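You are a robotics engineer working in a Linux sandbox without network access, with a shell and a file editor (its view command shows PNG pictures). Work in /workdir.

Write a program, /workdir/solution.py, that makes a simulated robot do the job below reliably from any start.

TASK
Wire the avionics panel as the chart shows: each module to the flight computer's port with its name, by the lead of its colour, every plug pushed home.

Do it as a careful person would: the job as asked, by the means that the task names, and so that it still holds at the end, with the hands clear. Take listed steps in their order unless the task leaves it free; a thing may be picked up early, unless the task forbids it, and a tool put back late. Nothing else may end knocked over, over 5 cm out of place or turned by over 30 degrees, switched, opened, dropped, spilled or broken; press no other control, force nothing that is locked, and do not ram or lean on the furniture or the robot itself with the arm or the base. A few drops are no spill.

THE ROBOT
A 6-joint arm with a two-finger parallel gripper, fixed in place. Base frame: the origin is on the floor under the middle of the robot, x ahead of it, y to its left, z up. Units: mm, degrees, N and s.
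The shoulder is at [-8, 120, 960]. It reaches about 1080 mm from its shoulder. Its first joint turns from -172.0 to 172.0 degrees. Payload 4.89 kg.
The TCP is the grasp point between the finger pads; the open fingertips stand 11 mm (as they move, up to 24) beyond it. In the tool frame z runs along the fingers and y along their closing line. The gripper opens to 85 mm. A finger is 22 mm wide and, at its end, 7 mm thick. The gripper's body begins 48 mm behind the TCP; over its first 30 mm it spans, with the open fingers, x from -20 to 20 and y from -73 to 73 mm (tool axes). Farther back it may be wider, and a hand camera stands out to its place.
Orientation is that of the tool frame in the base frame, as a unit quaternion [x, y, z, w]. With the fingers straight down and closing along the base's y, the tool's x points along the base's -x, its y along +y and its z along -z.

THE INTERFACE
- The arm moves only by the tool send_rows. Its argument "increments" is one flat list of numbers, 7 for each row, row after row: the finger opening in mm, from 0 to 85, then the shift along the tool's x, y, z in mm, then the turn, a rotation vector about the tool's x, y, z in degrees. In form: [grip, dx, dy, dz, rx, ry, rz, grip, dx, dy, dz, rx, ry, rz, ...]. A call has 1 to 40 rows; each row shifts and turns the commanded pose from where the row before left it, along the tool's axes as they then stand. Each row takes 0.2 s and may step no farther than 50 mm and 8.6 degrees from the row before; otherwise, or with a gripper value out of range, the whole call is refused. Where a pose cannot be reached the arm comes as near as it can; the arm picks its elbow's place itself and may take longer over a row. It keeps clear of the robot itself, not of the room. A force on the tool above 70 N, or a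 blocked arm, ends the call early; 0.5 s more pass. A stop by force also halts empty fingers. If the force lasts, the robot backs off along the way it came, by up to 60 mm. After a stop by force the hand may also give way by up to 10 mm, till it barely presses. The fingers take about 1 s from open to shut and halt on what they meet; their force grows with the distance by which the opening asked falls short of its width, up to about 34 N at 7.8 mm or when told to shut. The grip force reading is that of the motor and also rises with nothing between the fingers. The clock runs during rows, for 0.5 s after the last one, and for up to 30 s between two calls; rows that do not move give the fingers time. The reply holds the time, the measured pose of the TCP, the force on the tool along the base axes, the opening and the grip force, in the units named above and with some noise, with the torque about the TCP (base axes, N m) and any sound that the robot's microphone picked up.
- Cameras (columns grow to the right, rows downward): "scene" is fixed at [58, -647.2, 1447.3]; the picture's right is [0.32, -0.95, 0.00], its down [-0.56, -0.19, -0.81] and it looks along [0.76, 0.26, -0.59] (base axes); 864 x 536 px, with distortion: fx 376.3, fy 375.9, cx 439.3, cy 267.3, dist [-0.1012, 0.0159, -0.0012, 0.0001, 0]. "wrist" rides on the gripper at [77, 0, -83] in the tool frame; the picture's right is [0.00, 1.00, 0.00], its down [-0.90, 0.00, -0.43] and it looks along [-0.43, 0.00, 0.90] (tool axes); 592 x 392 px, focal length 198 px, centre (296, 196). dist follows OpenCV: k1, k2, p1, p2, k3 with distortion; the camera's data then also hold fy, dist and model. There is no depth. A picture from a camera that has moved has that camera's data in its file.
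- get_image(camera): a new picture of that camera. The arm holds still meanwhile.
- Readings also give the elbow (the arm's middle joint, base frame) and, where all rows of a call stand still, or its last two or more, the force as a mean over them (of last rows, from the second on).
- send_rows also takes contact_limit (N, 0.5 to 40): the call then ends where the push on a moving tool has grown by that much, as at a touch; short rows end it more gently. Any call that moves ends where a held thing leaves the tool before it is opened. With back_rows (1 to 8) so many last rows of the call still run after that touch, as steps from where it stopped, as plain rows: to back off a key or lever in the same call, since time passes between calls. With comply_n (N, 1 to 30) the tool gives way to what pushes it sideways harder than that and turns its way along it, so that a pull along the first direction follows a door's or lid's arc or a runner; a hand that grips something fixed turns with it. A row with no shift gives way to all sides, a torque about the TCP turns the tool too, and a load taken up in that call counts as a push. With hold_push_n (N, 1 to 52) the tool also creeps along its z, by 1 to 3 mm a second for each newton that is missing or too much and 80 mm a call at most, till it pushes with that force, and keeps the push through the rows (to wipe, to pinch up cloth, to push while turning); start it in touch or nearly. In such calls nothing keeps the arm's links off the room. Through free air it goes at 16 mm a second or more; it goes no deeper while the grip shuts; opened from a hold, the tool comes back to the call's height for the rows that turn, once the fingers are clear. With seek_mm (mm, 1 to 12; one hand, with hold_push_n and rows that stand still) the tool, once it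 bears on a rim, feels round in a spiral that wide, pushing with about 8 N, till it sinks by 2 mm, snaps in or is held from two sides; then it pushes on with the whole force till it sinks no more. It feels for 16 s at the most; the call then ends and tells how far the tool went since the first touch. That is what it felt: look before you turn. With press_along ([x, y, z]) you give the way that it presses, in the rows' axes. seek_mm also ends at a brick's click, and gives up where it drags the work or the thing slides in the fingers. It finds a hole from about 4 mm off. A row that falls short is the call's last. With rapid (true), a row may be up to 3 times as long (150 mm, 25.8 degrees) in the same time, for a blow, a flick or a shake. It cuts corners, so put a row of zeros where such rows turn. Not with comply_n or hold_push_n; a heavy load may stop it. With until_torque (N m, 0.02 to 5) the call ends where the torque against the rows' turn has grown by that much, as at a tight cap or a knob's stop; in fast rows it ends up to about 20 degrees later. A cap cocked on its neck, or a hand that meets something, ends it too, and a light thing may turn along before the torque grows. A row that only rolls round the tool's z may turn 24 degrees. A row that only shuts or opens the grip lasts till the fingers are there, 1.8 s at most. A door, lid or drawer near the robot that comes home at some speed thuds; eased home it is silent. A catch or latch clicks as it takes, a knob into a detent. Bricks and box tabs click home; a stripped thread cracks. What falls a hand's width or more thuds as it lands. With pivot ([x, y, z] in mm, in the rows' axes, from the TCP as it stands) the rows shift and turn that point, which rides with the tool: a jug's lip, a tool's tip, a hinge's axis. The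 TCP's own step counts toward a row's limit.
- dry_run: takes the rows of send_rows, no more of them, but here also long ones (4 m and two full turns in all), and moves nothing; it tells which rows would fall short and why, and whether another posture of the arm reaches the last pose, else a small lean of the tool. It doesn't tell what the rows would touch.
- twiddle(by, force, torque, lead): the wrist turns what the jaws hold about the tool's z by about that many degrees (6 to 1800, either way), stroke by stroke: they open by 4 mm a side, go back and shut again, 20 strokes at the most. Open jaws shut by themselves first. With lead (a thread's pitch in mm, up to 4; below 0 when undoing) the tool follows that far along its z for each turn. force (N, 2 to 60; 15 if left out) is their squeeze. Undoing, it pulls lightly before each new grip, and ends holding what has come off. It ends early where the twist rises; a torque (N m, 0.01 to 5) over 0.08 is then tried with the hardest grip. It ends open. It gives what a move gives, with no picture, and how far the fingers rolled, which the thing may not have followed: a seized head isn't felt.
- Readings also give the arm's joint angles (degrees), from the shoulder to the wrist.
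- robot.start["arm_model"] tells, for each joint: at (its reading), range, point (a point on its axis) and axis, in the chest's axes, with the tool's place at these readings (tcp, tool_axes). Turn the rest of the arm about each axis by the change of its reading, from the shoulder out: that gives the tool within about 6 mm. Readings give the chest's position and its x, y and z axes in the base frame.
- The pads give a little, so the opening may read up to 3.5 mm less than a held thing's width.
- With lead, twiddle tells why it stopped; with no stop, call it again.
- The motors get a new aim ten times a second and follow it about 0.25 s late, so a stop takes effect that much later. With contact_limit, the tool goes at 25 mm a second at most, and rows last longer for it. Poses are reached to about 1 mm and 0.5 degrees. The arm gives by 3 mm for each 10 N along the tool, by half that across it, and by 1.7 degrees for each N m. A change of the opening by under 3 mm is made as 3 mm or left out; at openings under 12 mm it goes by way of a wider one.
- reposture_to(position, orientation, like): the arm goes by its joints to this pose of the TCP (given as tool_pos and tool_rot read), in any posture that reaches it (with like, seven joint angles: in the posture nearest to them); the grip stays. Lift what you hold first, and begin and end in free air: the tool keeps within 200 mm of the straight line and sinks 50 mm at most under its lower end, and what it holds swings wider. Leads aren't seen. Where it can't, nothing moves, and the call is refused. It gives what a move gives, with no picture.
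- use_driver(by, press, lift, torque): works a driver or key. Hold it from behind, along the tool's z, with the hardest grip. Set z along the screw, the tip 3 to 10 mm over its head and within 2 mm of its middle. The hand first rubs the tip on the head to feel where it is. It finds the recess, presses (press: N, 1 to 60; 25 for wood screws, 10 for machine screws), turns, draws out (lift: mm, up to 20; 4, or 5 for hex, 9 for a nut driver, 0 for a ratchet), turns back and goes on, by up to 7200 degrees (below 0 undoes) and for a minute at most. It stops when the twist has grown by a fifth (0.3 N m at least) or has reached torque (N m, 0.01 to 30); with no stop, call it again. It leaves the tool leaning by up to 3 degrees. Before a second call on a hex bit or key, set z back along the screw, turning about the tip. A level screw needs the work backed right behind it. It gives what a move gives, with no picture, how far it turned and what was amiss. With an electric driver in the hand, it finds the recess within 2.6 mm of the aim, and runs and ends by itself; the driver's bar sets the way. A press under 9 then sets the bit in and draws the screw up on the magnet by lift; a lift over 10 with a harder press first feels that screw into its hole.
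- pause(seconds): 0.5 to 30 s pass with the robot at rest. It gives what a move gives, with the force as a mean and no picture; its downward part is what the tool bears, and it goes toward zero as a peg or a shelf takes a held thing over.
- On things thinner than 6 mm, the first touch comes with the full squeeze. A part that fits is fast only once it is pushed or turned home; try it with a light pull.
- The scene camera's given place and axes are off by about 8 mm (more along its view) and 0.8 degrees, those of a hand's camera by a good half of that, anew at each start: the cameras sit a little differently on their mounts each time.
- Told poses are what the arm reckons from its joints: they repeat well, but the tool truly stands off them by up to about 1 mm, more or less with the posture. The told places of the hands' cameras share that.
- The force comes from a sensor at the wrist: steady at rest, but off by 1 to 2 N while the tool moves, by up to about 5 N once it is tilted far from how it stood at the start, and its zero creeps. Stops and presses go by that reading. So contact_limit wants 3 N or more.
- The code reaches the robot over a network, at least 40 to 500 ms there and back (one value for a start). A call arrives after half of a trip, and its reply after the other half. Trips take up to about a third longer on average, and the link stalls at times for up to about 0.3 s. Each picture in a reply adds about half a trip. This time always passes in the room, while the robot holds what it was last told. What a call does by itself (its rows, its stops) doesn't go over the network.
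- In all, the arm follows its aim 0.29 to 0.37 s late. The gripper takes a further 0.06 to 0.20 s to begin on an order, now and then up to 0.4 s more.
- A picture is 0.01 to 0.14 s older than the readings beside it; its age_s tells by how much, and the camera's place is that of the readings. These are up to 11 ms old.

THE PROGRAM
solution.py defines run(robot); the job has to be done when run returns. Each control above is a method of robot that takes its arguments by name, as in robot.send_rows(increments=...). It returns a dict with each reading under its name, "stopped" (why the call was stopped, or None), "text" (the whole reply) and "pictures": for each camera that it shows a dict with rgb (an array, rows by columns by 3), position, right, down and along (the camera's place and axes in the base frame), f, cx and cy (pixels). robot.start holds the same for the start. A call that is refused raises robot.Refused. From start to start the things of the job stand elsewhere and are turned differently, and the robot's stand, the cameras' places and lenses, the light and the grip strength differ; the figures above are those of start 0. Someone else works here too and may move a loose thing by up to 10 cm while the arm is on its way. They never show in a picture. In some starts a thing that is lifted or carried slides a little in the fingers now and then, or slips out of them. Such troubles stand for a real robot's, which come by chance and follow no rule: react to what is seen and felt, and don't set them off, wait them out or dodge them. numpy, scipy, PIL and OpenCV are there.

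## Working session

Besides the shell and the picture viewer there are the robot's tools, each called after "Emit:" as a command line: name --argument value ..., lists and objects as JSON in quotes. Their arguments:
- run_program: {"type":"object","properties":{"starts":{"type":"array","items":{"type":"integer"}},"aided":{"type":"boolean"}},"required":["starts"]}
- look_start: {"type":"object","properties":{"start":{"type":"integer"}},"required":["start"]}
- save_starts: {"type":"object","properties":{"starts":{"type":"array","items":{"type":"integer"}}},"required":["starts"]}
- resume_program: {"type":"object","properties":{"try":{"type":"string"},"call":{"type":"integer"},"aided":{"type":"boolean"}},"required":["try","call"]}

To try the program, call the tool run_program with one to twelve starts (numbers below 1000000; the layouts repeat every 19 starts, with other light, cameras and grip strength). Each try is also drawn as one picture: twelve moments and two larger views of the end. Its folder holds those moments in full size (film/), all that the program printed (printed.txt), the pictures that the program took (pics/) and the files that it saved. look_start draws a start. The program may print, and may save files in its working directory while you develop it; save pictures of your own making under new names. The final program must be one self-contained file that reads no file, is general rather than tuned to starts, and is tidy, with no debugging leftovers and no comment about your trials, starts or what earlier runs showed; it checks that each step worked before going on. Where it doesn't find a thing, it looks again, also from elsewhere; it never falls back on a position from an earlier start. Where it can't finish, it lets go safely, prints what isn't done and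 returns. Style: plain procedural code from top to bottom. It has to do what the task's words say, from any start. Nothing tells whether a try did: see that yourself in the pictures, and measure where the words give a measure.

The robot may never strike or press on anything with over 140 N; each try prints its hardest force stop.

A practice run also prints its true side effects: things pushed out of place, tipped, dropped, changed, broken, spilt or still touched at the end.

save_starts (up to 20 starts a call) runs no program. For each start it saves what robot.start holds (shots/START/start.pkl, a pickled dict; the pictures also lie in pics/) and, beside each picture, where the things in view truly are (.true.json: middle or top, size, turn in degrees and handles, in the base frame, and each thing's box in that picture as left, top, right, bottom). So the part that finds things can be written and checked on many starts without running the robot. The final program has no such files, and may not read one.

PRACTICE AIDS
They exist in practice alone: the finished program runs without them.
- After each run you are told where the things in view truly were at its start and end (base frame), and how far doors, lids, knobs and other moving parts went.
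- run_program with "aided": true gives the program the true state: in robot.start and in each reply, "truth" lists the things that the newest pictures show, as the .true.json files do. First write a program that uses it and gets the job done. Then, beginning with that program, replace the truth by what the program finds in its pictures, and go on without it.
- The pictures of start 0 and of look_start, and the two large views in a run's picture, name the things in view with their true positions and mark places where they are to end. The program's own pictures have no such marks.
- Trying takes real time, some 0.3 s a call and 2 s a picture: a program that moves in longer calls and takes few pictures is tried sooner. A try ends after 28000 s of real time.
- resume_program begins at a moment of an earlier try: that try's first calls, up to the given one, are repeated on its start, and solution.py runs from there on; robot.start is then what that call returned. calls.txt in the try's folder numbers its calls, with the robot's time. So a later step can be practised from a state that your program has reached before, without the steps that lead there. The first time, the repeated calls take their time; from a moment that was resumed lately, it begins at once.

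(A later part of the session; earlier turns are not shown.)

Emit:
run_program --starts '[200,201,202,203,204,205,206,207,208,209]'

```text
start 200: the program ran to its end; ended at 792 s after 392 calls; force stops 0; side effects: none; picture: runs/044_start200/film.png
truly, at the start (base frame, mm): blue lead middle [780.0, 406.0, 743.0]; blue plug middle [904.0, 376.0, 745.0], turned -116.0 degrees; blue plug middle [879.0, 325.0, 745.0], turned -116.0 degrees; yellow lead middle [710.0, 179.0, 744.0]; yellow plug middle [838.0, 208.0, 745.0], turned -85.0 degrees; yellow plug middle [830.0, 158.0, 745.0], turned -86.0 degrees; green lead middle [710.0, -137.0, 744.0]; green plug middle [813.0, -56.0, 746.0], turned -64.0 degrees; green plug middle [835.0, -107.0, 746.0], turned -63.0 degrees; white lead middle [666.0, -158.0, 744.0]; white plug middle [799.0, -176.0, 745.0], turned -106.0 degrees; white plug middle [765.0, -227.0, 745.0], turned -109.0 degrees; red lead middle [769.0, 99.0, 743.0]; red plug middle [904.0, 109.0, 746.0], turned -103.0 degrees; red plug middle [883.0, 26.0, 746.0], turned -105.0 degrees
truly, at the end (base frame, mm): blue lead middle [802.0, 213.0, 760.0]; blue plug middle [920.0, 304.0, 774.0], turned -90.0 degrees; blue plug middle [919.0, 124.0, 774.0], turned -90.0 degrees; yellow lead middle [796.0, 191.0, 756.0]; yellow plug middle [920.0, 228.0, 774.0], turned -90.0 degrees; yellow plug middle [920.0, 160.0, 774.0], turned -90.0 degrees; green lead middle [797.0, -26.0, 755.0]; green plug middle [922.0, 16.0, 774.0], turned -90.0 degrees; green plug middle [922.0, -52.0, 774.0], turned -90.0 degrees; white lead middle [802.0, -38.0, 758.0]; white plug middle [920.0, 52.0, 774.0], turned -90.0 degrees; white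 plug middle [920.0, -128.0, 774.0], turned -90.0 degrees; red lead middle [815.0, -57.0, 759.0]; red plug middle [920.0, 88.0, 774.0], turned -90.0 degrees; red plug middle [920.0, -204.0, 774.0], turned -90.0 degrees; wiring chart middle [1136.0, 133.0, 873.0], turned -95.0 degrees
All five leads are wired and all ten plugs are home.

start 201: the program ran to its end; ended at 725 s after 357 calls; force stops 0; side effects: none; picture: runs/044_start201/film.png
truly, at the start (base frame, mm): blue lead middle [664.0, 370.0, 743.0]; blue plug middle [790.0, 386.0, 745.0], turned -94.0 degrees; blue plug middle [786.0, 331.0, 745.0], turned -97.0 degrees; yellow lead middle [716.0, 298.0, 744.0]; yellow plug middle [844.0, 313.0, 745.0], turned -96.0 degrees; yellow plug middle [837.0, 256.0, 745.0], turned -94.0 degrees; green lead middle [710.0, 31.0, 743.0]; green plug middle [837.0, 62.0, 746.0], turned -89.0 degrees; green plug middle [838.0, 6.0, 746.0], turned -89.0 degrees; white lead middle [730.0, -99.0, 743.0]; white plug middle [854.0, -130.0, 745.0], turned -117.0 degrees; white plug middle [829.0, -180.0, 745.0], turned -117.0 degrees; red lead middle [776.0, 207.0, 743.0]; red plug middle [910.0, 192.0, 746.0], turned -117.0 degrees; red plug middle [874.0, 114.0, 746.0], turned -114.0 degrees
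truly, at the end (base frame, mm): blue lead middle [803.0, 312.0, 757.0]; blue plug middle [919.0, 405.0, 774.0], turned -90.0 degrees; blue plug middle [919.0, 225.0, 774.0], turned -90.0 degrees; yellow lead middle [796.0, 297.0, 758.0]; yellow plug middle [919.0, 329.0, 774.0], turned -90.0 degrees; yellow plug middle [919.0, 261.0, 774.0], turned -90.0 degrees; green lead middle [797.0, 90.0, 755.0]; green plug middle [921.0, 117.0, 774.0], turned -90.0 degrees; green plug middle [922.0, 48.0, 774.0], turned -90.0 degrees; white lead middle [802.0, 63.0, 760.0]; white plug middle [919.0, 152.0, 774.0], turned -90.0 degrees; white plug middle [920.0, -28.0, 774.0], turned -90.0 degrees; red lead middle [815.0, 42.0, 759.0]; red plug middle [920.0, 188.0, 774.0], turned -90.0 degrees; red plug middle [920.0, -104.0, 774.0], turned -90.0 degrees; wiring chart middle [1158.0, 165.0, 873.0], turned -96.0 degrees
All five leads are wired and all ten plugs are home.

start 202: the program ran to its end; ended at 857 s after 403 calls; force stops 0; side effects: none; picture: runs/044_start202/film.png
truly, at the start (base frame, mm): blue lead middle [747.0, 296.0, 743.0]; blue plug middle [875.0, 300.0, 745.0], turned -101.0 degrees; blue plug middle [864.0, 245.0, 745.0], turned -101.0 degrees; yellow lead middle [749.0, 74.0, 743.0]; yellow plug middle [844.0, 156.0, 745.0], turned -58.0 degrees; yellow plug middle [874.0, 108.0, 745.0], turned -58.0 degrees; green lead middle [713.0, -85.0, 745.0]; green plug middle [859.0, -86.0, 746.0], turned -95.0 degrees; green plug middle [809.0, -138.0, 746.0], turned -91.0 degrees; white lead middle [735.0, -251.0, 743.0]; white plug middle [847.0, -189.0, 745.0], turned -74.0 degrees; white plug middle [863.0, -242.0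, 745.0], turned -74.0 degrees; red lead middle [708.0, -39.0, 743.0]; red plug middle [797.0, 61.0, 746.0], turned -58.0 degrees; red plug middle [840.0, -10.0, 746.0], turned -67.0 degrees
truly, at the end (base frame, mm): blue lead middle [803.0, 213.0, 757.0]; blue plug middle [919.0, 305.0, 774.0], turned -90.0 degrees; blue plug middle [919.0, 125.0, 774.0], turned -90.0 degrees; yellow lead middle [797.0, 204.0, 758.0]; yellow plug middle [919.0, 229.0, 774.0], turned -90.0 degrees; yellow plug middle [919.0, 161.0, 774.0], turned -90.0 degrees; green lead middle [797.0, -23.0, 756.0]; green plug middle [922.0, 17.0, 774.0], turned -90.0 degrees; green plug middle [922.0, -52.0, 774.0], turned -90.0 degrees; white lead middle [802.0, -39.0, 759.0]; white plug middle [919.0, 53.0, 774.0], turned -90.0 degrees; white plug middle [920.0, -128.0, 774.0], turned -90.0 degrees; red lead middle [815.0, -57.0, 760.0]; red plug middle [920.0, 88.0, 774.0], turned -90.0 degrees; red plug middle [920.0, -204.0, 774.0], turned -90.0 degrees; wiring chart middle [1132.0, 77.0, 873.0], turned -90.0 degrees
All five leads are wired and all ten plugs are home.

start 203: the program ran to its end; ended at 826 s after 356 calls; force stops 0; side effects: none; picture: runs/044_start203/film.png
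truly, at the start (base frame, mm): blue lead middle [684.0, 450.0, 743.0]; blue plug middle [805.0, 410.0, 745.0], turned -121.0 degrees; blue plug middle [776.0, 362.0, 745.0], turned -121.0 degrees; yellow lead middle [667.0, 243.0, 743.0]; yellow plug middle [786.0, 291.0, 745.0], turned -80.0 degrees; yellow plug middle [795.0, 236.0, 745.0], turned -80.0 degrees; green lead middle [673.0, -35.0, 744.0]; green plug middle [786.0, 21.0, 746.0], turned -78.0 degrees; green plug middle [805.0, -30.0, 746.0], turned -77.0 degrees; white lead middle [605.0, -187.0, 743.0]; white plug middle [715.0, -120.0, 745.0], turned -71.0 degrees; white plug middle [732.0, -173.0, 745.0], turned -71.0 degrees; red lead middle [665.0, 50.0, 744.0]; red plug middle [766.0, 150.0, 746.0], turned -62.0 degrees; red plug middle [789.0, 72.0, 746.0], turned -59.0 degrees
truly, at the end (base frame, mm): blue lead middle [752.0, 263.0, 760.0]; blue plug middle [870.0, 354.0, 774.0], turned -90.0 degrees; blue plug middle [870.0, 174.0, 774.0], turned -90.0 degrees; yellow lead middle [746.0, 241.0, 757.0]; yellow plug middle [870.0, 278.0, 774.0], turned -90.0 degrees; yellow plug middle [870.0, 210.0, 774.0], turned -90.0 degrees; green lead middle [751.0, 22.0, 762.0]; green plug middle [871.0, 66.0, 774.0], turned -90.0 degrees; green plug middle [872.0, -2.0, 774.0], turned -90.0 degrees; white lead middle [751.0, 10.0, 774.0]; white plug middle [870.0, 102.0, 774.0], turned -90.0 degrees; white plug middle [870.0, -78.0, 774.0], turned -90.0 degrees; red lead middle [765.0, -8.0, 759.0]; red plug middle [870.0, 138.0, 774.0], turned -90.0 degrees; red plug middle [870.0, -154.0, 774.0], turned -90.0 degrees; wiring chart middle [1099.0, 53.0, 873.0], turned -83.0 degrees
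All five leads are wired and all ten plugs are home.

start 204: the program ran to its end; ended at 718 s after 356 calls; force stops 0; side effects: none; picture: runs/044_start204/film.png
truly, at the start (base frame, mm): blue lead middle [689.0, 329.0, 743.0]; blue plug middle [817.0, 320.0, 745.0], turned -107.0 degrees; blue plug middle [801.0, 267.0, 745.0], turned -107.0 degrees; yellow lead middle [726.0, 248.0, 743.0]; yellow plug middle [854.0, 215.0, 745.0], turned -127.0 degrees; yellow plug middle [820.0, 170.0, 745.0], turned -127.0 degrees; green lead middle [710.0, -95.0, 743.0]; green plug middle [839.0, -83.0, 746.0], turned -97.0 degrees; green plug middle [832.0, -139.0, 746.0], turned -97.0 degrees; white lead middle [637.0, -232.0, 743.0]; white plug middle [764.0, -218.0, 745.0], turned -96.0 degrees; white plug middle [758.0, -273.0, 745.0], turned -96.0 degrees; red lead middle [664.0, 16.0, 743.0]; red plug middle [798.0, 25.0, 746.0], turned -105.0 degrees; red plug middle [777.0, -58.0, 746.0], turned -105.0 degrees
truly, at the end (base frame, mm): blue lead middle [752.0, 163.0, 759.0]; blue plug middle [869.0, 254.0, 774.0], turned -90.0 degrees; blue plug middle [870.0, 74.0, 774.0], turned -90.0 degrees; yellow lead middle [748.0, 130.0, 757.0]; yellow plug middle [869.0, 178.0, 774.0], turned -90.0 degrees; yellow plug middle [869.0, 110.0, 774.0], turned -90.0 degrees; green lead middle [747.0, -73.0, 756.0]; green plug middle [872.0, -34.0, 774.0], turned -90.0 degrees; green plug middle [872.0, -102.0, 774.0], turned -90.0 degrees; white lead middle [752.0, -89.0, 759.0]; white plug middle [870.0, 2.0, 774.0], turned -90.0 degrees; white plug middle [870.0, -178.0, 774.0], turned -90.0 degrees; red lead middle [765.0, -107.0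, 760.0]; red plug middle [870.0, 38.0, 774.0], turned -90.0 degrees; red plug middle [870.0, -254.0, 774.0], turned -90.0 degrees; wiring chart middle [1104.0, -50.0, 873.0], turned -85.0 degrees
All five leads are wired and all ten plugs are home.

start 205: the program ran to its end; ended at 814 s after 356 calls; force stops 0; side effects: none; picture: runs/044_start205/film.png
truly, at the start (base frame, mm): blue lead middle [696.0, 345.0, 743.0]; blue plug middle [823.0, 329.0, 745.0], turned -110.0 degrees; blue plug middle [804.0, 277.0, 745.0], turned -110.0 degrees; yellow lead middle [705.0, 174.0, 743.0]; yellow plug middle [827.0, 215.0, 745.0], turned -84.0 degrees; yellow plug middle [833.0, 160.0, 745.0], turned -84.0 degrees; green lead middle [687.0, -124.0, 743.0]; green plug middle [814.0, -94.0, 746.0], turned -89.0 degrees; green plug middle [814.0, -150.0, 746.0], turned -89.0 degrees; white lead middle [684.0, -270.0, 743.0]; white plug middle [798.0, -213.0, 745.0], turned -76.0 degrees; white plug middle [812.0, -267.0, 745.0], turned -76.0 degrees; red lead middle [669.0, 29.0, 743.0]; red plug middle [794.0, 80.0, 746.0], turned -86.0 degrees; red plug middle [800.0, -5.0, 746.0], turned -86.0 degrees
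truly, at the end (base frame, mm): blue lead middle [752.0, 213.0, 759.0]; blue plug middle [869.0, 305.0, 774.0], turned -90.0 degrees; blue plug middle [869.0, 125.0, 774.0], turned -90.0 degrees; yellow lead middle [746.0, 192.0, 756.0]; yellow plug middle [869.0, 229.0, 774.0], turned -90.0 degrees; yellow plug middle [869.0, 161.0, 774.0], turned -90.0 degrees; green lead middle [747.0, -23.0, 755.0]; green plug middle [871.0, 16.0, 774.0], turned -90.0 degrees; green plug middle [872.0, -52.0, 774.0], turned -90.0 degrees; white lead middle [752.0, -39.0, 758.0]; white plug middle [870.0, 52.0, 774.0], turned -90.0 degrees; white plug middle [870.0, -128.0, 774.0], turned -90.0 degrees; red lead middle [765.0, -56.0, 759.0]; red plug middle [870.0, 88.0, 774.0], turned -90.0 degrees; red plug middle [870.0, -204.0, 774.0], turned -90.0 degrees; wiring chart middle [1098.0, 91.0, 873.0], turned -97.0 degrees
All five leads are wired and all ten plugs are home.

start 206: the program ran to its end; ended at 792 s after 405 calls; force stops 0; side effects: none; picture: runs/044_start206/film.png
truly, at the start (base frame, mm): blue lead middle [670.0, 443.0, 743.0]; blue plug middle [793.0, 409.0, 745.0], turned -118.0 degrees; blue plug middle [767.0, 360.0, 745.0], turned -118.0 degrees; yellow lead middle [600.0, 264.0, 743.0]; yellow plug middle [726.0, 285.0, 745.0], turned -93.0 degrees; yellow plug middle [723.0, 229.0, 745.0], turned -93.0 degrees; green lead middle [578.0, -33.0, 743.0]; green plug middle [704.0, -4.0, 746.0], turned -88.0 degrees; green plug middle [704.0, -57.0, 746.0], turned -84.0 degrees; white lead middle [680.0, -102.0, 743.0]; white plug middle [807.0, -121.0, 745.0], turned -111.0 degrees; white plug middle [787.0, -173.0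, 745.0], turned -112.0 degrees; red lead middle [648.0, 149.0, 743.0]; red plug middle [783.0, 153.0, 746.0], turned -107.0 degrees; red plug middle [759.0, 71.0, 746.0], turned -107.0 degrees
truly, at the end (base frame, mm): blue lead middle [702.0, 263.0, 760.0]; blue plug middle [819.0, 355.0, 774.0], turned -90.0 degrees; blue plug middle [819.0, 174.0, 774.0], turned -90.0 degrees; yellow lead middle [696.0, 242.0, 756.0]; yellow plug middle [819.0, 279.0, 774.0], turned -90.0 degrees; yellow plug middle [819.0, 210.0, 774.0], turned -90.0 degrees; green lead middle [713.0, 28.0, 760.0]; green plug middle [821.0, 66.0, 774.0], turned -90.0 degrees; green plug middle [822.0, -2.0, 774.0], turned -90.0 degrees; white lead middle [708.0, -3.0, 762.0]; white plug middle [819.0, 102.0, 774.0], turned -90.0 degrees; white plug middle [820.0, -78.0, 774.0], turned -90.0 degrees; red lead middle [728.0, 10.0, 761.0]; red plug middle [820.0, 138.0, 774.0], turned -90.0 degrees; red plug middle [820.0, -154.0, 774.0], turned -90.0 degrees; wiring chart middle [1038.0, 171.0, 873.0], turned -92.0 degrees
All five leads are wired and all ten plugs are home.

start 207: the program ran to its end; ended at 870 s after 376 calls; force stops 0; side effects: none; picture: runs/044_start207/film.png
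truly, at the start (base frame, mm): blue lead middle [774.0, 350.0, 743.0]; blue plug middle [895.0, 390.0, 745.0], turned -84.0 degrees; blue plug middle [900.0, 334.0, 745.0], turned -84.0 degrees; yellow lead middle [729.0, 198.0, 743.0]; yellow plug middle [856.0, 212.0, 745.0], turned -96.0 degrees; yellow plug middle [850.0, 156.0, 745.0], turned -96.0 degrees; green lead middle [675.0, -52.0, 743.0]; green plug middle [802.0, -26.0, 746.0], turned -91.0 degrees; green plug middle [801.0, -82.0, 746.0], turned -91.0 degrees; white lead middle [660.0, -200.0, 743.0]; white plug middle [773.0, -138.0, 745.0], turned -74.0 degrees; white plug middle [788.0, -192.0, 745.0], turned -74.0 degrees; red lead middle [770.0, 91.0, 743.0]; red plug middle [905.0, 107.0, 746.0], turned -102.0 degrees; red plug middle [887.0, 22.0, 746.0], turned -102.0 degrees
truly, at the end (base frame, mm): blue lead middle [802.0, 213.0, 760.0]; blue plug middle [919.0, 305.0, 774.0], turned -90.0 degrees; blue plug middle [919.0, 124.0, 774.0], turned -90.0 degrees; yellow lead middle [796.0, 192.0, 757.0]; yellow plug middle [919.0, 229.0, 774.0], turned -90.0 degrees; yellow plug middle [919.0, 161.0, 774.0], turned -90.0 degrees; green lead middle [797.0, -24.0, 756.0]; green plug middle [922.0, 17.0, 774.0], turned -90.0 degrees; green plug middle [922.0, -51.0, 774.0], turned -90.0 degrees; white lead middle [802.0, -38.0, 759.0]; white plug middle [919.0, 53.0, 774.0], turned -90.0 degrees; white plug middle [920.0, -128.0, 774.0], turned -90.0 degrees; red lead middle [815.0, -57.0, 759.0]; red plug middle [920.0, 88.0, 774.0], turned -90.0 degrees; red plug middle [920.0, -204.0, 774.0], turned -90.0 degrees; wiring chart middle [1166.0, 103.0, 873.0], turned -90.0 degrees
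All five leads are wired and all ten plugs are home.

start 208: the program ran to its end; ended at 785 s after 376 calls; force stops 0; side effects: none; picture: runs/044_start208/film.png
truly, at the start (base frame, mm): blue lead middle [597.0, 349.0, 743.0]; blue plug middle [724.0, 360.0, 745.0], turned -98.0 degrees; blue plug middle [716.0, 304.0, 745.0], turned -98.0 degrees; yellow lead middle [676.0, 199.0, 744.0]; yellow plug middle [787.0, 260.0, 745.0], turned -73.0 degrees; yellow plug middle [804.0, 207.0, 745.0], turned -76.0 degrees; green lead middle [624.0, -151.0, 743.0]; green plug middle [733.0, -81.0, 746.0], turned -70.0 degrees; green plug middle [752.0, -134.0, 746.0], turned -70.0 degrees; white lead middle [664.0, -296.0, 743.0]; white plug middle [757.0, -209.0, 745.0], turned -60.0 degrees; white plug middle [786.0, -257.0, 745.0], turned -60.0 degrees; red lead middle [602.0, 126.0, 743.0]; red plug middle [728.0, 101.0, 746.0], turned -120.0 degrees; red plug middle [701.0, 26.0, 746.0], turned -119.0 degrees
truly, at the end (base frame, mm): blue lead middle [703.0, 214.0, 757.0]; blue plug middle [819.0, 305.0, 774.0], turned -90.0 degrees; blue plug middle [819.0, 124.0, 774.0], turned -90.0 degrees; yellow lead middle [719.0, 142.0, 757.0]; yellow plug middle [819.0, 228.0, 774.0], turned -90.0 degrees; yellow plug middle [819.0, 160.0, 774.0], turned -90.0 degrees; green lead middle [697.0, -18.0, 754.0]; green plug middle [821.0, 17.0, 774.0], turned -90.0 degrees; green plug middle [822.0, -52.0, 774.0], turned -90.0 degrees; white lead middle [702.0, -39.0, 758.0]; white plug middle [819.0, 52.0, 774.0], turned -90.0 degrees; white plug middle [820.0, -128.0, 774.0], turned -90.0 degrees; red lead middle [723.0, -40.0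, 758.0]; red plug middle [820.0, 88.0, 774.0], turned -90.0 degrees; red plug middle [820.0, -204.0, 774.0], turned -90.0 degrees; wiring chart middle [1057.0, 101.0, 873.0], turned -97.0 degrees
All five leads are wired and all ten plugs are home.

start 209: the program ran to its end; ended at 777 s after 392 calls; force stops 0; side effects: none; picture: runs/044_start209/film.png
truly, at the start (base frame, mm): blue lead middle [500.0, 224.0, 742.0]; blue plug middle [625.0, 251.0, 745.0], turned -91.0 degrees; blue plug middle [625.0, 195.0, 745.0], turned -91.0 degrees; yellow lead middle [637.0, 103.0, 743.0]; yellow plug middle [733.0, 188.0, 745.0], turned -61.0 degrees; yellow plug middle [760.0, 140.0, 745.0], turned -61.0 degrees; green lead middle [506.0, -78.0, 743.0]; green plug middle [636.0, -75.0, 746.0], turned -101.0 degrees; green plug middle [625.0, -130.0, 746.0], turned -101.0 degrees; white lead middle [467.0, -257.0, 742.0]; white plug middle [580.0, -195.0, 745.0], turned -74.0 degrees; white plug middle [595.0, -249.0, 745.0], turned -74.0 degrees; red lead middle [589.0, -15.0, 743.0]; red plug middle [703.0, 41.0, 746.0], turned -73.0 degrees; red plug middle [728.0, -41.0, 746.0], turned -73.0 degrees
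truly, at the end (base frame, mm): blue lead middle [653.0, 162.0, 757.0]; blue plug middle [769.0, 254.0, 774.0], turned -90.0 degrees; blue plug middle [769.0, 74.0, 774.0], turned -90.0 degrees; yellow lead middle [646.0, 145.0, 758.0]; yellow plug middle [769.0, 178.0, 774.0], turned -90.0 degrees; yellow plug middle [769.0, 110.0, 774.0], turned -90.0 degrees; green lead middle [647.0, -72.0, 755.0]; green plug middle [772.0, -34.0, 774.0], turned -90.0 degrees; green plug middle [772.0, -102.0, 774.0], turned -90.0 degrees; white lead middle [652.0, -88.0, 758.0]; white plug middle [770.0, 2.0, 774.0], turned -90.0 degrees; white plug middle [770.0, -178.0, 774.0], turned -90.0 degrees; red lead middle [666.0, -102.0, 759.0]; red plug middle [770.0, 38.0, 774.0], turned -90.0 degrees; red plug middle [770.0, -254.0, 774.0], turned -90.0 degrees; wiring chart middle [974.0, 81.0, 873.0], turned -89.0 degrees
All five leads are wired and all ten plugs are home.
```

View /workdir/runs/044_start203/film.png

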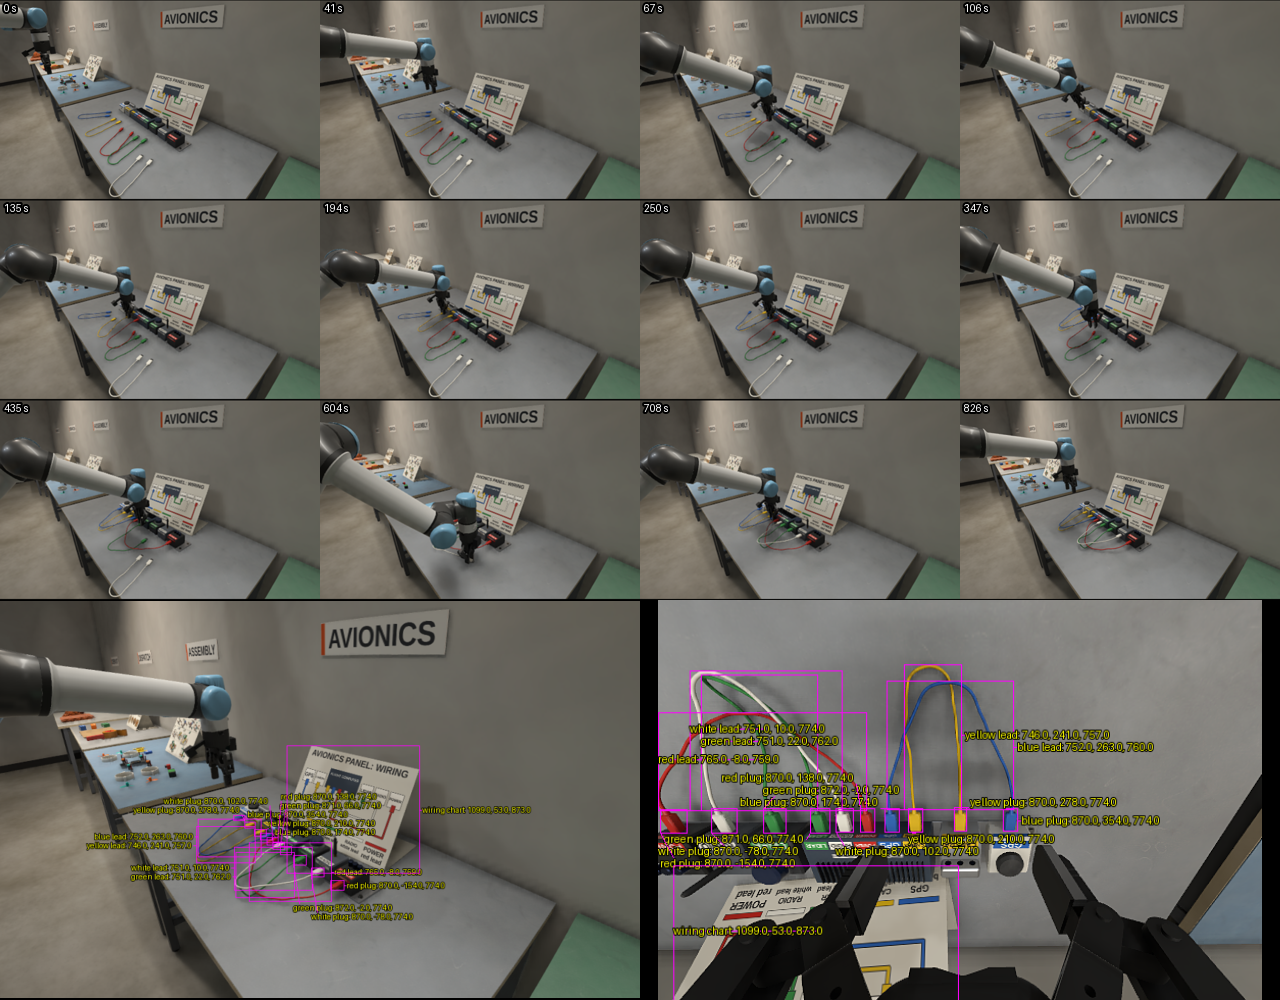

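Emit:
run_program --starts '[210,211,212,213,214,215,216,217,218,777001]'

```text
start 210: the program ran to its end; ended at 776 s after 358 calls; force stops 0; side effects: none; picture: runs/045_start210/film.png
truly, at the start (base frame, mm): blue lead middle [576.0, 302.0, 743.0]; blue plug middle [701.0, 277.0, 745.0], turned -114.0 degrees; blue plug middle [679.0, 226.0, 745.0], turned -114.0 degrees; yellow lead middle [622.0, 168.0, 742.0]; yellow plug middle [743.0, 219.0, 745.0], turned -91.0 degrees; yellow plug middle [742.0, 163.0, 745.0], turned -91.0 degrees; green lead middle [546.0, -34.0, 743.0]; green plug middle [676.0, -28.0, 746.0], turned -100.0 degrees; green plug middle [666.0, -84.0, 746.0], turned -100.0 degrees; white lead middle [587.0, -254.0, 743.0]; white plug middle [713.0, -230.0, 745.0], turned -92.0 degrees; white plug middle [711.0, -286.0, 745.0], turned -92.0 degrees; red lead middle [628.0, -37.0, 747.0]; red plug middle [753.0, 10.0, 746.0], turned -90.0 degrees; red plug middle [754.0, -76.0, 746.0], turned -90.0 degrees
truly, at the end (base frame, mm): blue lead middle [652.0, 163.0, 758.0]; blue plug middle [770.0, 254.0, 774.0], turned -90.0 degrees; blue plug middle [770.0, 74.0, 774.0], turned -90.0 degrees; yellow lead middle [651.0, 118.0, 757.0]; yellow plug middle [770.0, 178.0, 774.0], turned -90.0 degrees; yellow plug middle [770.0, 110.0, 774.0], turned -90.0 degrees; green lead middle [647.0, -65.0, 755.0]; green plug middle [772.0, -34.0, 774.0], turned -90.0 degrees; green plug middle [772.0, -102.0, 774.0], turned -90.0 degrees; white lead middle [652.0, -86.0, 759.0]; white plug middle [770.0, 2.0, 774.0], turned -90.0 degrees; white plug middle [769.0, -178.0, 774.0], turned -90.0 degrees; red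 lead middle [666.0, -110.0, 763.0]; red plug middle [770.0, 38.0, 774.0], turned -90.0 degrees; red plug middle [770.0, -254.0, 774.0], turned -90.0 degrees; wiring chart middle [994.0, -67.0, 873.0], turned -97.0 degrees
All five leads are wired and all ten plugs are home.

start 211: the program ran to its end; ended at 953 s after 404 calls; force stops 0; side effects: none; picture: runs/045_start211/film.png
truly, at the start (base frame, mm): blue lead middle [733.0, 333.0, 743.0]; blue plug middle [835.0, 411.0, 745.0], turned -65.0 degrees; blue plug middle [858.0, 361.0, 745.0], turned -65.0 degrees; yellow lead middle [614.0, 249.0, 743.0]; yellow plug middle [739.0, 276.0, 745.0], turned -87.0 degrees; yellow plug middle [739.0, 221.0, 745.0], turned -90.0 degrees; green lead middle [668.0, 26.0, 743.0]; green plug middle [796.0, 51.0, 746.0], turned -91.0 degrees; green plug middle [795.0, -5.0, 746.0], turned -91.0 degrees; white lead middle [705.0, -191.0, 743.0]; white plug middle [815.0, -125.0, 745.0], turned -72.0 degrees; white plug middle [833.0, -179.0, 745.0], turned -72.0 degrees; red lead middle [684.0, 152.0, 743.0]; red plug middle [816.0, 180.0, 746.0], turned -96.0 degrees; red plug middle [806.0, 95.0, 746.0], turned -96.0 degrees
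truly, at the end (base frame, mm): blue lead middle [752.0, 313.0, 760.0]; blue plug middle [870.0, 404.0, 774.0], turned -90.0 degrees; blue plug middle [869.0, 224.0, 774.0], turned -90.0 degrees; yellow lead middle [746.0, 291.0, 757.0]; yellow plug middle [870.0, 328.0, 774.0], turned -90.0 degrees; yellow plug middle [870.0, 260.0, 774.0], turned -90.0 degrees; green lead middle [747.0, 77.0, 755.0]; green plug middle [871.0, 116.0, 774.0], turned -90.0 degrees; green plug middle [872.0, 48.0, 774.0], turned -90.0 degrees; white lead middle [752.0, 61.0, 759.0]; white plug middle [870.0, 152.0, 774.0], turned -90.0 degrees; white plug middle [870.0, -28.0, 774.0], turned -90.0 degrees; red lead middle [765.0, 44.0, 759.0]; red plug middle [870.0, 188.0, 774.0], turned -90.0 degrees; red plug middle [870.0, -104.0, 774.0], turned -90.0 degrees; wiring chart middle [1100.0, 183.0, 873.0], turned -98.0 degrees
All five leads are wired and all ten plugs are home.

start 212: the program ran to its end; ended at 693 s after 357 calls; force stops 0; side effects: none; picture: runs/045_start212/film.png
truly, at the start (base frame, mm): blue lead middle [635.0, 353.0, 743.0]; blue plug middle [762.0, 340.0, 745.0], turned -109.0 degrees; blue plug middle [745.0, 287.0, 745.0], turned -109.0 degrees; yellow lead middle [717.0, 253.0, 743.0]; yellow plug middle [847.0, 266.0, 745.0], turned -103.0 degrees; yellow plug middle [834.0, 211.0, 745.0], turned -103.0 degrees; green lead middle [674.0, -137.0, 743.0]; green plug middle [793.0, -98.0, 746.0], turned -76.0 degrees; green plug middle [806.0, -152.0, 746.0], turned -76.0 degrees; white lead middle [597.0, -203.0, 742.0]; white plug middle [720.0, -168.0, 745.0], turned -87.0 degrees; white plug middle [723.0, -224.0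, 745.0], turned -87.0 degrees; red lead middle [689.0, 64.0, 743.0]; red plug middle [824.0, 62.0, 746.0], turned -109.0 degrees; red plug middle [796.0, -19.0, 746.0], turned -109.0 degrees
truly, at the end (base frame, mm): blue lead middle [751.0, 215.0, 774.0]; blue plug middle [869.0, 305.0, 774.0], turned -90.0 degrees; blue plug middle [870.0, 124.0, 774.0], turned -90.0 degrees; yellow lead middle [752.0, 200.0, 761.0]; yellow plug middle [869.0, 228.0, 774.0], turned -90.0 degrees; yellow plug middle [869.0, 161.0, 774.0], turned -90.0 degrees; green lead middle [747.0, -11.0, 756.0]; green plug middle [872.0, 17.0, 774.0], turned -90.0 degrees; green plug middle [872.0, -52.0, 774.0], turned -90.0 degrees; white lead middle [752.0, -38.0, 759.0]; white plug middle [870.0, 52.0, 774.0], turned -90.0 degrees; white plug middle [870.0, -128.0, 774.0], turned -90.0 degrees; red lead middle [765.0, -56.0, 760.0]; red plug middle [870.0, 88.0, 774.0], turned -90.0 degrees; red plug middle [870.0, -204.0, 774.0], turned -90.0 degrees; wiring chart middle [1115.0, 118.0, 873.0], turned -86.0 degrees
All five leads are wired and all ten plugs are home.

start 213: the program ran to its end; ended at 763 s after 376 calls; force stops 0; side effects: none; picture: runs/045_start213/film.png
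truly, at the start (base frame, mm): blue lead middle [447.0, 382.0, 742.0]; blue plug middle [571.0, 413.0, 745.0], turned -89.0 degrees; blue plug middle [572.0, 357.0, 745.0], turned -89.0 degrees; yellow lead middle [564.0, 227.0, 743.0]; yellow plug middle [669.0, 301.0, 745.0], turned -65.0 degrees; yellow plug middle [688.0, 252.0, 745.0], turned -67.0 degrees; green lead middle [546.0, -81.0, 743.0]; green plug middle [651.0, -3.0, 746.0], turned -67.0 degrees; green plug middle [671.0, -55.0, 746.0], turned -63.0 degrees; white lead middle [469.0, -181.0, 743.0]; white plug middle [536.0, -78.0, 745.0], turned -52.0 degrees; white plug middle [595.0, -126.0, 745.0], turned -55.0 degrees; red lead middle [550.0, 170.0, 744.0]; red plug middle [674.0, 198.0, 746.0], turned -95.0 degrees; red plug middle [682.0, 124.0, 746.0], turned -92.0 degrees
truly, at the end (base frame, mm): blue lead middle [603.0, 314.0, 757.0]; blue plug middle [719.0, 404.0, 774.0], turned -90.0 degrees; blue plug middle [719.0, 224.0, 774.0], turned -90.0 degrees; yellow lead middle [619.0, 242.0, 758.0]; yellow plug middle [719.0, 328.0, 774.0], turned -90.0 degrees; yellow plug middle [719.0, 260.0, 774.0], turned -90.0 degrees; green lead middle [597.0, 81.0, 755.0]; green plug middle [721.0, 116.0, 774.0], turned -90.0 degrees; green plug middle [722.0, 48.0, 774.0], turned -90.0 degrees; white lead middle [602.0, 62.0, 758.0]; white plug middle [719.0, 152.0, 774.0], turned -90.0 degrees; white plug middle [720.0, -28.0, 774.0], turned -90.0 degrees; red lead middle [623.0, 60.0, 758.0]; red plug middle [720.0, 188.0, 774.0], turned -90.0 degrees; red plug middle [720.0, -104.0, 774.0], turned -90.0 degrees; wiring chart middle [959.0, 38.0, 873.0], turned -96.0 degrees
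All five leads are wired and all ten plugs are home.

start 214: the program ran to its end; ended at 759 s after 376 calls; force stops 0; side effects: none; picture: runs/045_start214/film.png
truly, at the start (base frame, mm): blue lead middle [479.0, 399.0, 742.0]; blue plug middle [606.0, 390.0, 745.0], turned -107.0 degrees; blue plug middle [590.0, 336.0, 745.0], turned -107.0 degrees; yellow lead middle [606.0, 291.0, 743.0]; yellow plug middle [735.0, 288.0, 745.0], turned -107.0 degrees; yellow plug middle [719.0, 235.0, 745.0], turned -107.0 degrees; green lead middle [611.0, 30.0, 745.0]; green plug middle [743.0, 9.0, 746.0], turned -109.0 degrees; green plug middle [718.0, -32.0, 746.0], turned -104.0 degrees; white lead middle [518.0, 11.0, 743.0]; white plug middle [646.0, 13.0, 745.0], turned -105.0 degrees; white plug middle [634.0, -43.0, 745.0], turned -102.0 degrees; red lead middle [565.0, 114.0, 745.0]; red plug middle [680.0, 185.0, 746.0], turned -75.0 degrees; red plug middle [700.0, 99.0, 746.0], turned -78.0 degrees
truly, at the end (base frame, mm): blue lead middle [652.0, 313.0, 760.0]; blue plug middle [769.0, 404.0, 774.0], turned -90.0 degrees; blue plug middle [770.0, 224.0, 774.0], turned -90.0 degrees; yellow lead middle [646.0, 296.0, 757.0]; yellow plug middle [770.0, 328.0, 774.0], turned -90.0 degrees; yellow plug middle [770.0, 260.0, 774.0], turned -90.0 degrees; green lead middle [647.0, 83.0, 755.0]; green plug middle [772.0, 116.0, 774.0], turned -90.0 degrees; green plug middle [772.0, 48.0, 774.0], turned -90.0 degrees; white lead middle [652.0, 61.0, 759.0]; white plug middle [770.0, 152.0, 774.0], turned -90.0 degrees; white plug middle [770.0, -28.0, 774.0], turned -90.0 degrees; red lead middle [665.0, 43.0, 761.0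]; red plug middle [770.0, 188.0, 774.0], turned -90.0 degrees; red plug middle [770.0, -104.0, 774.0], turned -90.0 degrees; wiring chart middle [999.0, 53.0, 873.0], turned -93.0 degrees
All five leads are wired and all ten plugs are home.

start 215: the program ran to its end; ended at 801 s after 356 calls; force stops 0; side effects: none; picture: runs/045_start215/film.png
truly, at the start (base frame, mm): blue lead middle [541.0, 316.0, 742.0]; blue plug middle [664.0, 348.0, 745.0], turned -88.0 degrees; blue plug middle [666.0, 292.0, 745.0], turned -88.0 degrees; yellow lead middle [632.0, 254.0, 743.0]; yellow plug middle [761.0, 269.0, 745.0], turned -101.0 degrees; yellow plug middle [750.0, 214.0, 745.0], turned -101.0 degrees; green lead middle [660.0, -54.0, 743.0]; green plug middle [785.0, -44.0, 746.0], turned -92.0 degrees; green plug middle [784.0, -100.0, 746.0], turned -92.0 degrees; white lead middle [544.0, -176.0, 742.0]; white plug middle [644.0, -96.0, 745.0], turned -64.0 degrees; white plug middle [668.0, -147.0, 745.0], turned -64.0 degrees; red lead middle [613.0, 109.0, 743.0]; red plug middle [748.0, 115.0, 746.0], turned -106.0 degrees; red plug middle [725.0, 33.0, 746.0], turned -106.0 degrees
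truly, at the end (base frame, mm): blue lead middle [702.0, 263.0, 760.0]; blue plug middle [819.0, 354.0, 774.0], turned -90.0 degrees; blue plug middle [819.0, 174.0, 774.0], turned -90.0 degrees; yellow lead middle [697.0, 236.0, 757.0]; yellow plug middle [819.0, 279.0, 774.0], turned -90.0 degrees; yellow plug middle [819.0, 210.0, 774.0], turned -90.0 degrees; green lead middle [697.0, 37.0, 756.0]; green plug middle [822.0, 66.0, 774.0], turned -90.0 degrees; green plug middle [822.0, -2.0, 774.0], turned -90.0 degrees; white lead middle [702.0, 12.0, 759.0]; white plug middle [819.0, 103.0, 774.0], turned -90.0 degrees; white plug middle [820.0, -77.0, 774.0], turned -90.0 degrees; red lead middle [715.0, -7.0, 760.0]; red plug middle [820.0, 138.0, 774.0], turned -90.0 degrees; red plug middle [820.0, -154.0, 774.0], turned -90.0 degrees; wiring chart middle [1044.0, 33.0, 873.0], turned -94.0 degrees
All five leads are wired and all ten plugs are home.

start 216: the program ran to its end; ended at 716 s after 356 calls; force stops 0; side effects: none; picture: runs/045_start216/film.png
truly, at the start (base frame, mm): blue lead middle [683.0, 423.0, 743.0]; blue plug middle [807.0, 391.0, 745.0], turned -117.0 degrees; blue plug middle [782.0, 341.0, 745.0], turned -117.0 degrees; yellow lead middle [720.0, 186.0, 743.0]; yellow plug middle [821.0, 265.0, 745.0], turned -64.0 degrees; yellow plug middle [845.0, 215.0, 745.0], turned -64.0 degrees; green lead middle [714.0, -48.0, 743.0]; green plug middle [843.0, -39.0, 746.0], turned -98.0 degrees; green plug middle [836.0, -94.0, 746.0], turned -99.0 degrees; white lead middle [571.0, -121.0, 742.0]; white plug middle [694.0, -90.0, 745.0], turned -90.0 degrees; white plug middle [697.0, -144.0,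 745.0], turned -88.0 degrees; red lead middle [676.0, 82.0, 743.0]; red plug middle [807.0, 114.0, 746.0], turned -95.0 degrees; red plug middle [800.0, 28.0, 746.0], turned -95.0 degrees
truly, at the end (base frame, mm): blue lead middle [752.0, 263.0, 760.0]; blue plug middle [869.0, 355.0, 774.0], turned -90.0 degrees; blue plug middle [869.0, 175.0, 774.0], turned -90.0 degrees; yellow lead middle [746.0, 247.0, 756.0]; yellow plug middle [869.0, 278.0, 774.0], turned -90.0 degrees; yellow plug middle [869.0, 210.0, 774.0], turned -90.0 degrees; green lead middle [747.0, 27.0, 756.0]; green plug middle [871.0, 66.0, 774.0], turned -90.0 degrees; green plug middle [871.0, -2.0, 774.0], turned -90.0 degrees; white lead middle [752.0, 11.0, 759.0]; white plug middle [869.0, 103.0, 774.0], turned -90.0 degrees; white plug middle [870.0, -77.0, 774.0], turned -90.0 degrees; red lead middle [765.0, -7.0, 759.0]; red plug middle [870.0, 138.0, 774.0], turned -90.0 degrees; red plug middle [870.0, -154.0, 774.0], turned -90.0 degrees; wiring chart middle [1107.0, 30.0, 873.0], turned -96.0 degrees
All five leads are wired and all ten plugs are home.

start 217: the program ran to its end; ended at 758 s after 386 calls; force stops 0; side effects: none; picture: runs/045_start217/film.png
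truly, at the start (base frame, mm): blue lead middle [642.0, 407.0, 743.0]; blue plug middle [770.0, 424.0, 745.0], turned -94.0 degrees; blue plug middle [763.0, 379.0, 745.0], turned -91.0 degrees; yellow lead middle [641.0, 372.0, 744.0]; yellow plug middle [770.0, 319.0, 745.0], turned -117.0 degrees; yellow plug middle [714.0, 283.0, 745.0], turned -118.0 degrees; green lead middle [678.0, 29.0, 743.0]; green plug middle [808.0, 49.0, 746.0], turned -90.0 degrees; green plug middle [801.0, -5.0, 746.0], turned -92.0 degrees; white lead middle [659.0, -221.0, 743.0]; white plug middle [756.0, -137.0, 745.0], turned -62.0 degrees; white plug middle [782.0, -186.0, 745.0], turned -62.0 degrees; red lead middle [623.0, 85.0, 744.0]; red plug middle [725.0, 169.0, 746.0], turned -69.0 degrees; red plug middle [759.0, 100.0, 746.0], turned -69.0 degrees
truly, at the end (base frame, mm): blue lead middle [702.0, 313.0, 758.0]; blue plug middle [819.0, 405.0, 774.0], turned -90.0 degrees; blue plug middle [819.0, 224.0, 774.0], turned -90.0 degrees; yellow lead middle [696.0, 294.0, 757.0]; yellow plug middle [819.0, 329.0, 774.0], turned -90.0 degrees; yellow plug middle [819.0, 261.0, 774.0], turned -90.0 degrees; green lead middle [698.0, 78.0, 755.0]; green plug middle [821.0, 117.0, 774.0], turned -90.0 degrees; green plug middle [822.0, 49.0, 774.0], turned -90.0 degrees; white lead middle [702.0, 61.0, 759.0]; white plug middle [819.0, 152.0, 774.0], turned -90.0 degrees; white plug middle [820.0, -28.0, 774.0], turned -90.0 degrees; red lead middle [716.0, 44.0, 760.0]; red plug middle [820.0, 188.0, 774.0], turned -90.0 degrees; red plug middle [820.0, -104.0, 774.0], turned -90.0 degrees; wiring chart middle [1050.0, 146.0, 873.0], turned -87.0 degrees
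All five leads are wired and all ten plugs are home.

start 218: the program ran to its end; ended at 744 s after 376 calls; force stops 0; side effects: none; picture: runs/045_start218/film.png
truly, at the start (base frame, mm): blue lead middle [533.0, 299.0, 743.0]; blue plug middle [659.0, 276.0, 745.0], turned -113.0 degrees; blue plug middle [637.0, 225.0, 745.0], turned -113.0 degrees; yellow lead middle [614.0, 128.0, 743.0]; yellow plug middle [737.0, 163.0, 745.0], turned -87.0 degrees; yellow plug middle [741.0, 107.0, 745.0], turned -87.0 degrees; green lead middle [608.0, -139.0, 743.0]; green plug middle [737.0, -170.0, 746.0], turned -111.0 degrees; green plug middle [707.0, -219.0, 746.0], turned -115.0 degrees; white lead middle [503.0, -240.0, 743.0]; white plug middle [629.0, -214.0, 745.0], turned -91.0 degrees; white plug middle [628.0, -270.0, 745.0], turned -91.0 degrees; red lead middle [613.0, -90.0, 745.0]; red plug middle [688.0, 23.0, 746.0], turned -53.0 degrees; red plug middle [739.0, -46.0, 746.0], turned -54.0 degrees
truly, at the end (base frame, mm): blue lead middle [652.0, 163.0, 760.0]; blue plug middle [769.0, 255.0, 774.0], turned -90.0 degrees; blue plug middle [769.0, 75.0, 774.0], turned -90.0 degrees; yellow lead middle [647.0, 151.0, 756.0]; yellow plug middle [769.0, 179.0, 774.0], turned -90.0 degrees; yellow plug middle [769.0, 110.0, 774.0], turned -90.0 degrees; green lead middle [647.0, -73.0, 756.0]; green plug middle [772.0, -34.0, 774.0], turned -90.0 degrees; green plug middle [772.0, -102.0, 774.0], turned -90.0 degrees; white lead middle [652.0, -89.0, 759.0]; white plug middle [770.0, 2.0, 774.0], turned -90.0 degrees; white plug middle [770.0, -178.0, 774.0], turned -90.0 degrees; red lead middle [665.0, -107.0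, 760.0]; red plug middle [770.0, 38.0, 774.0], turned -90.0 degrees; red plug middle [770.0, -254.0, 774.0], turned -90.0 degrees; wiring chart middle [1025.0, 78.0, 873.0], turned -90.0 degrees
All five leads are wired and all ten plugs are home.

start 777001: the program ran to its end; ended at 725 s after 356 calls; force stops 0; side effects: none; picture: runs/045_start777001/film.png
truly, at the start (base frame, mm): blue lead middle [696.0, 345.0, 743.0]; blue plug middle [823.0, 329.0, 745.0], turned -110.0 degrees; blue plug middle [804.0, 277.0, 745.0], turned -110.0 degrees; yellow lead middle [705.0, 174.0, 743.0]; yellow plug middle [827.0, 215.0, 745.0], turned -84.0 degrees; yellow plug middle [833.0, 160.0, 745.0], turned -84.0 degrees; green lead middle [687.0, -124.0, 743.0]; green plug middle [814.0, -94.0, 746.0], turned -89.0 degrees; green plug middle [814.0, -150.0, 746.0], turned -89.0 degrees; white lead middle [684.0, -270.0, 743.0]; white plug middle [798.0, -213.0, 745.0], turned -76.0 degrees; white plug middle [812.0, -267.0, 745.0], turned -76.0 degrees; red lead middle [669.0, 29.0, 743.0]; red plug middle [794.0, 80.0, 746.0], turned -86.0 degrees; red plug middle [800.0, -5.0, 746.0], turned -86.0 degrees
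truly, at the end (base frame, mm): blue lead middle [752.0, 213.0, 760.0]; blue plug middle [869.0, 305.0, 774.0], turned -90.0 degrees; blue plug middle [869.0, 125.0, 774.0], turned -90.0 degrees; yellow lead middle [746.0, 192.0, 757.0]; yellow plug middle [869.0, 229.0, 774.0], turned -90.0 degrees; yellow plug middle [869.0, 161.0, 774.0], turned -90.0 degrees; green lead middle [747.0, -23.0, 755.0]; green plug middle [872.0, 16.0, 774.0], turned -90.0 degrees; green plug middle [872.0, -52.0, 774.0], turned -90.0 degrees; white lead middle [752.0, -39.0, 759.0]; white plug middle [870.0, 52.0, 774.0], turned -90.0 degrees; white plug middle [870.0, -128.0, 774.0], turned -90.0 degrees; red lead middle [765.0, -56.0, 760.0]; red plug middle [870.0, 88.0, 774.0], turned -90.0 degrees; red plug middle [870.0, -204.0, 774.0], turned -90.0 degrees; wiring chart middle [1098.0, 91.0, 873.0], turned -97.0 degrees
All five leads are wired and all ten plugs are home.
```

```bash
cd /workdir/runs; ls 045_start211; head -c 1500 045_start211/calls.txt; echo; echo ...; sed -n 40,75p 045_start211/calls.txt | cut -c1-260; cat 044_*/calls.txt 045_*/calls.txt | grep -io "thud[a-z ]*\|pop[a-z ]*\|slip[a-z ]*\|left the[a-z ]*\|leaves[a-z ]*\|blocked[a-z ]*\|refused" | sort | uniq -c
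```

```text
calls.txt
film
film.png
pics
printed.txt
solution.py
1 1.9 s send_rows
2 2.4 s get_image
3 4.8 s send_rows
4 5.3 s get_image
5 15.0 s send_rows
6 15.5 s get_image
7 17.9 s send_rows
8 18.4 s get_image
9 21.1 s send_rows
10 21.6 s get_image
11 24.2 s send_rows
12 24.7 s get_image
13 27.2 s send_rows
14 27.7 s get_image
15 30.5 s send_rows
16 31.0 s get_image
17 33.4 s send_rows
18 33.8 s get_image
19 36.9 s send_rows
20 37.4 s get_image
21 42.0 s send_rows
22 42.5 s get_image
23 49.6 s send_rows
24 50.1 s get_image
25 52.5 s send_rows
26 55.7 s send_rows
27 58.8 s send_rows
28 60.2 s send_rows
29 62.5 s send_rows
30 63.8 s send_rows
31 65.7 s send_rows
32 67.4 s send_rows
33 69.7 s send_rows
34 73.9 s send_rows
35 75.2 s send_rows
36 77.0 s send_rows
37 78.5 s send_rows
38 80.0 s send_rows
39 84.2 s send_rows
40 88.2 s send_rows
41 90.4 s send_rows
42 91.9 s send_rows
43 93.4 s send_rows
44 95.9 s send_rows
45 96.4 s get_image
46 101.2 s send_rows
47 101.7 s get_image
48 108.9 s send_rows
49 109.4 s get_image
50 111.8 s send_rows
51 114.9 s send_rows
52 116.8 s send_rows
53 119.2 s send_rows
54 120.5 s send_rows
55 122.8 s send_rows
56 124.2 s send_rows
57 125.7 s send_rows
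58 130.8 s send_rows
59 132.5 s send_rows
60 134.5 s send_rows
61 137.0 s send_rows
62 138.9 s send_rows
63 140.4 s send_rows
64 142.2 s send_rows
65 144.3 s send_rows
66 144.8 s get_image
67 149.6 s send_rows
68 150.1 s get_image
69 156.9 s send_rows
70 157.4 s get_image
71 159.9 s send_rows
72 163.1 s send_rows
73 164.8 s send_rows
74 166.3 s send_rows
75 1
...
40 88.2 s send_rows
41 90.4 s send_rows
42 91.9 s send_rows
43 93.4 s send_rows
44 95.9 s send_rows
45 96.4 s get_image
46 101.2 s send_rows
47 101.7 s get_image
48 108.9 s send_rows
49 109.4 s get_image
50 111.8 s send_rows
51 114.9 s send_rows
52 116.8 s send_rows
53 119.2 s send_rows
54 120.5 s send_rows
55 122.8 s send_rows
56 124.2 s send_rows
57 125.7 s send_rows
58 130.8 s send_rows
59 132.5 s send_rows
60 134.5 s send_rows
61 137.0 s send_rows
62 138.9 s send_rows
63 140.4 s send_rows
64 142.2 s send_rows
65 144.3 s send_rows
66 144.8 s get_image
67 149.6 s send_rows
68 150.1 s get_image
69 156.9 s send_rows
70 157.4 s get_image
71 159.9 s send_rows
72 163.1 s send_rows
73 164.8 s send_rows
74 166.3 s send_rows
75 167.9 s send_rows
```

```bash
cd /workdir/runs; python3 - <<'E'
import glob,itertools
for d in sorted(glob.glob('044_*')+glob.glob('045_*')):
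    L=[l.split() for l in open(d+'/calls.txt') if l.strip()]
    seg=[(k,len(list(g))) for k,g in itertools.groupby(l[3] for l in L)]
    print(d,[n for k,n in seg if k=='send_rows' and n>2], 'pics',sum(n for k,n in seg if k=='get_image'))
E
cmp 045_start211/solution.py ../solution.py && echo same; cat 04[45]_*/printed.txt | sort | uniq -c
```

```text
044_start200 [20, 20, 20, 20, 20, 15, 20, 20, 20, 20, 11, 20, 81] pics 49
044_start201 [20, 20, 21, 20, 20, 20, 20, 20, 20, 20, 81] pics 43
044_start202 [14, 20, 20, 8, 10, 20, 20, 20, 20, 20, 20, 20, 20, 81] pics 52
044_start203 [20, 20, 20, 20, 20, 20, 20, 20, 20, 20, 81] pics 43
044_start204 [20, 20, 20, 20, 20, 20, 20, 20, 20, 20, 81] pics 43
044_start205 [20, 20, 20, 20, 20, 20, 20, 20, 20, 20, 81] pics 43
044_start206 [20, 20, 20, 20, 20, 15, 20, 21, 7, 10, 20, 20, 21, 81] pics 52
044_start207 [20, 20, 20, 20, 20, 15, 20, 20, 20, 20, 20, 81] pics 46
044_start208 [20, 20, 20, 20, 20, 15, 20, 20, 20, 20, 20, 81] pics 46
044_start209 [20, 11, 20, 20, 20, 20, 15, 20, 20, 20, 20, 20, 81] pics 49
045_start210 [20, 20, 20, 20, 20, 20, 21, 20, 21, 20, 81] pics 43
045_start211 [20, 16, 7, 10, 20, 20, 20, 20, 20, 20, 20, 20, 20, 81] pics 52
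045_start212 [20, 20, 20, 20, 20, 20, 20, 20, 20, 21, 81] pics 43
045_start213 [20, 20, 20, 20, 20, 15, 20, 20, 20, 20, 20, 81] pics 46
045_start214 [20, 20, 20, 20, 20, 15, 20, 20, 20, 20, 20, 81] pics 46
045_start215 [20, 20, 20, 20, 20, 20, 20, 20, 20, 20, 81] pics 43
045_start216 [20, 20, 20, 20, 20, 20, 20, 20, 20, 20, 81] pics 43
045_start217 [20, 20, 20, 30, 20, 20, 15, 20, 20, 20, 20, 81] pics 46
045_start218 [20, 20, 20, 20, 20, 15, 20, 20, 20, 20, 20, 81] pics 46
045_start777001 [20, 20, 20, 20, 20, 20, 20, 20, 20, 20, 81] pics 43
same
     20 All five leads are wired and all ten plugs are home.
```

```bash
cd /workdir/runs; ls 045_start211/pics | head -8; ls 045_start211/pics | wc -l; python3 - <<'E'
import glob,itertools,os
from PIL import Image,ImageDraw
def segs(d):
    L=[l.split() for l in open(d+'/calls.txt') if l.strip()]
    out=[];npic=0
    for k,g in itertools.groupby(L,key=lambda l:l[3]):
        g=list(g)
        if k=='get_image': npic+=len(g)
        elif len(g)>2: out.append((len(g),npic,int(g[0][0]),g[0][1],g[-1][1]))
    return out
for d in ['044_start200','044_start202','044_start206','044_start209','045_start211','045_start217']:
    print(d,[s for s in segs(d) if s[0] not in (20,21,81)])
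E
```

```text
000_scene.json
000_scene.png
000_wrist.json
000_wrist.png
002_wrist.json
002_wrist.png
004_wrist.json
004_wrist.png
108
044_start200 [(15, 27, 150, '304.6', '329.5'), (11, 42, 270, '561.8', '579.1')]
044_start202 [(14, 12, 25, '44.9', '69.5'), (8, 21, 94, '191.8', '204.0'), (10, 24, 107, '218.5', '238.3')]
044_start206 [(15, 27, 150, '293.0', '317.0'), (7, 36, 221, '436.0', '446.6'), (10, 39, 233, '460.5', '478.2')]
044_start209 [(11, 15, 50, '89.7', '107.7'), (15, 30, 166, '326.5', '350.3')]
045_start211 [(16, 15, 50, '111.8', '144.3'), (7, 18, 71, '159.9', '171.9'), (10, 21, 83, '187.6', '208.7')]
045_start217 [(30, 21, 100, '193.4', '248.0'), (15, 30, 185, '360.4', '383.5')]
```

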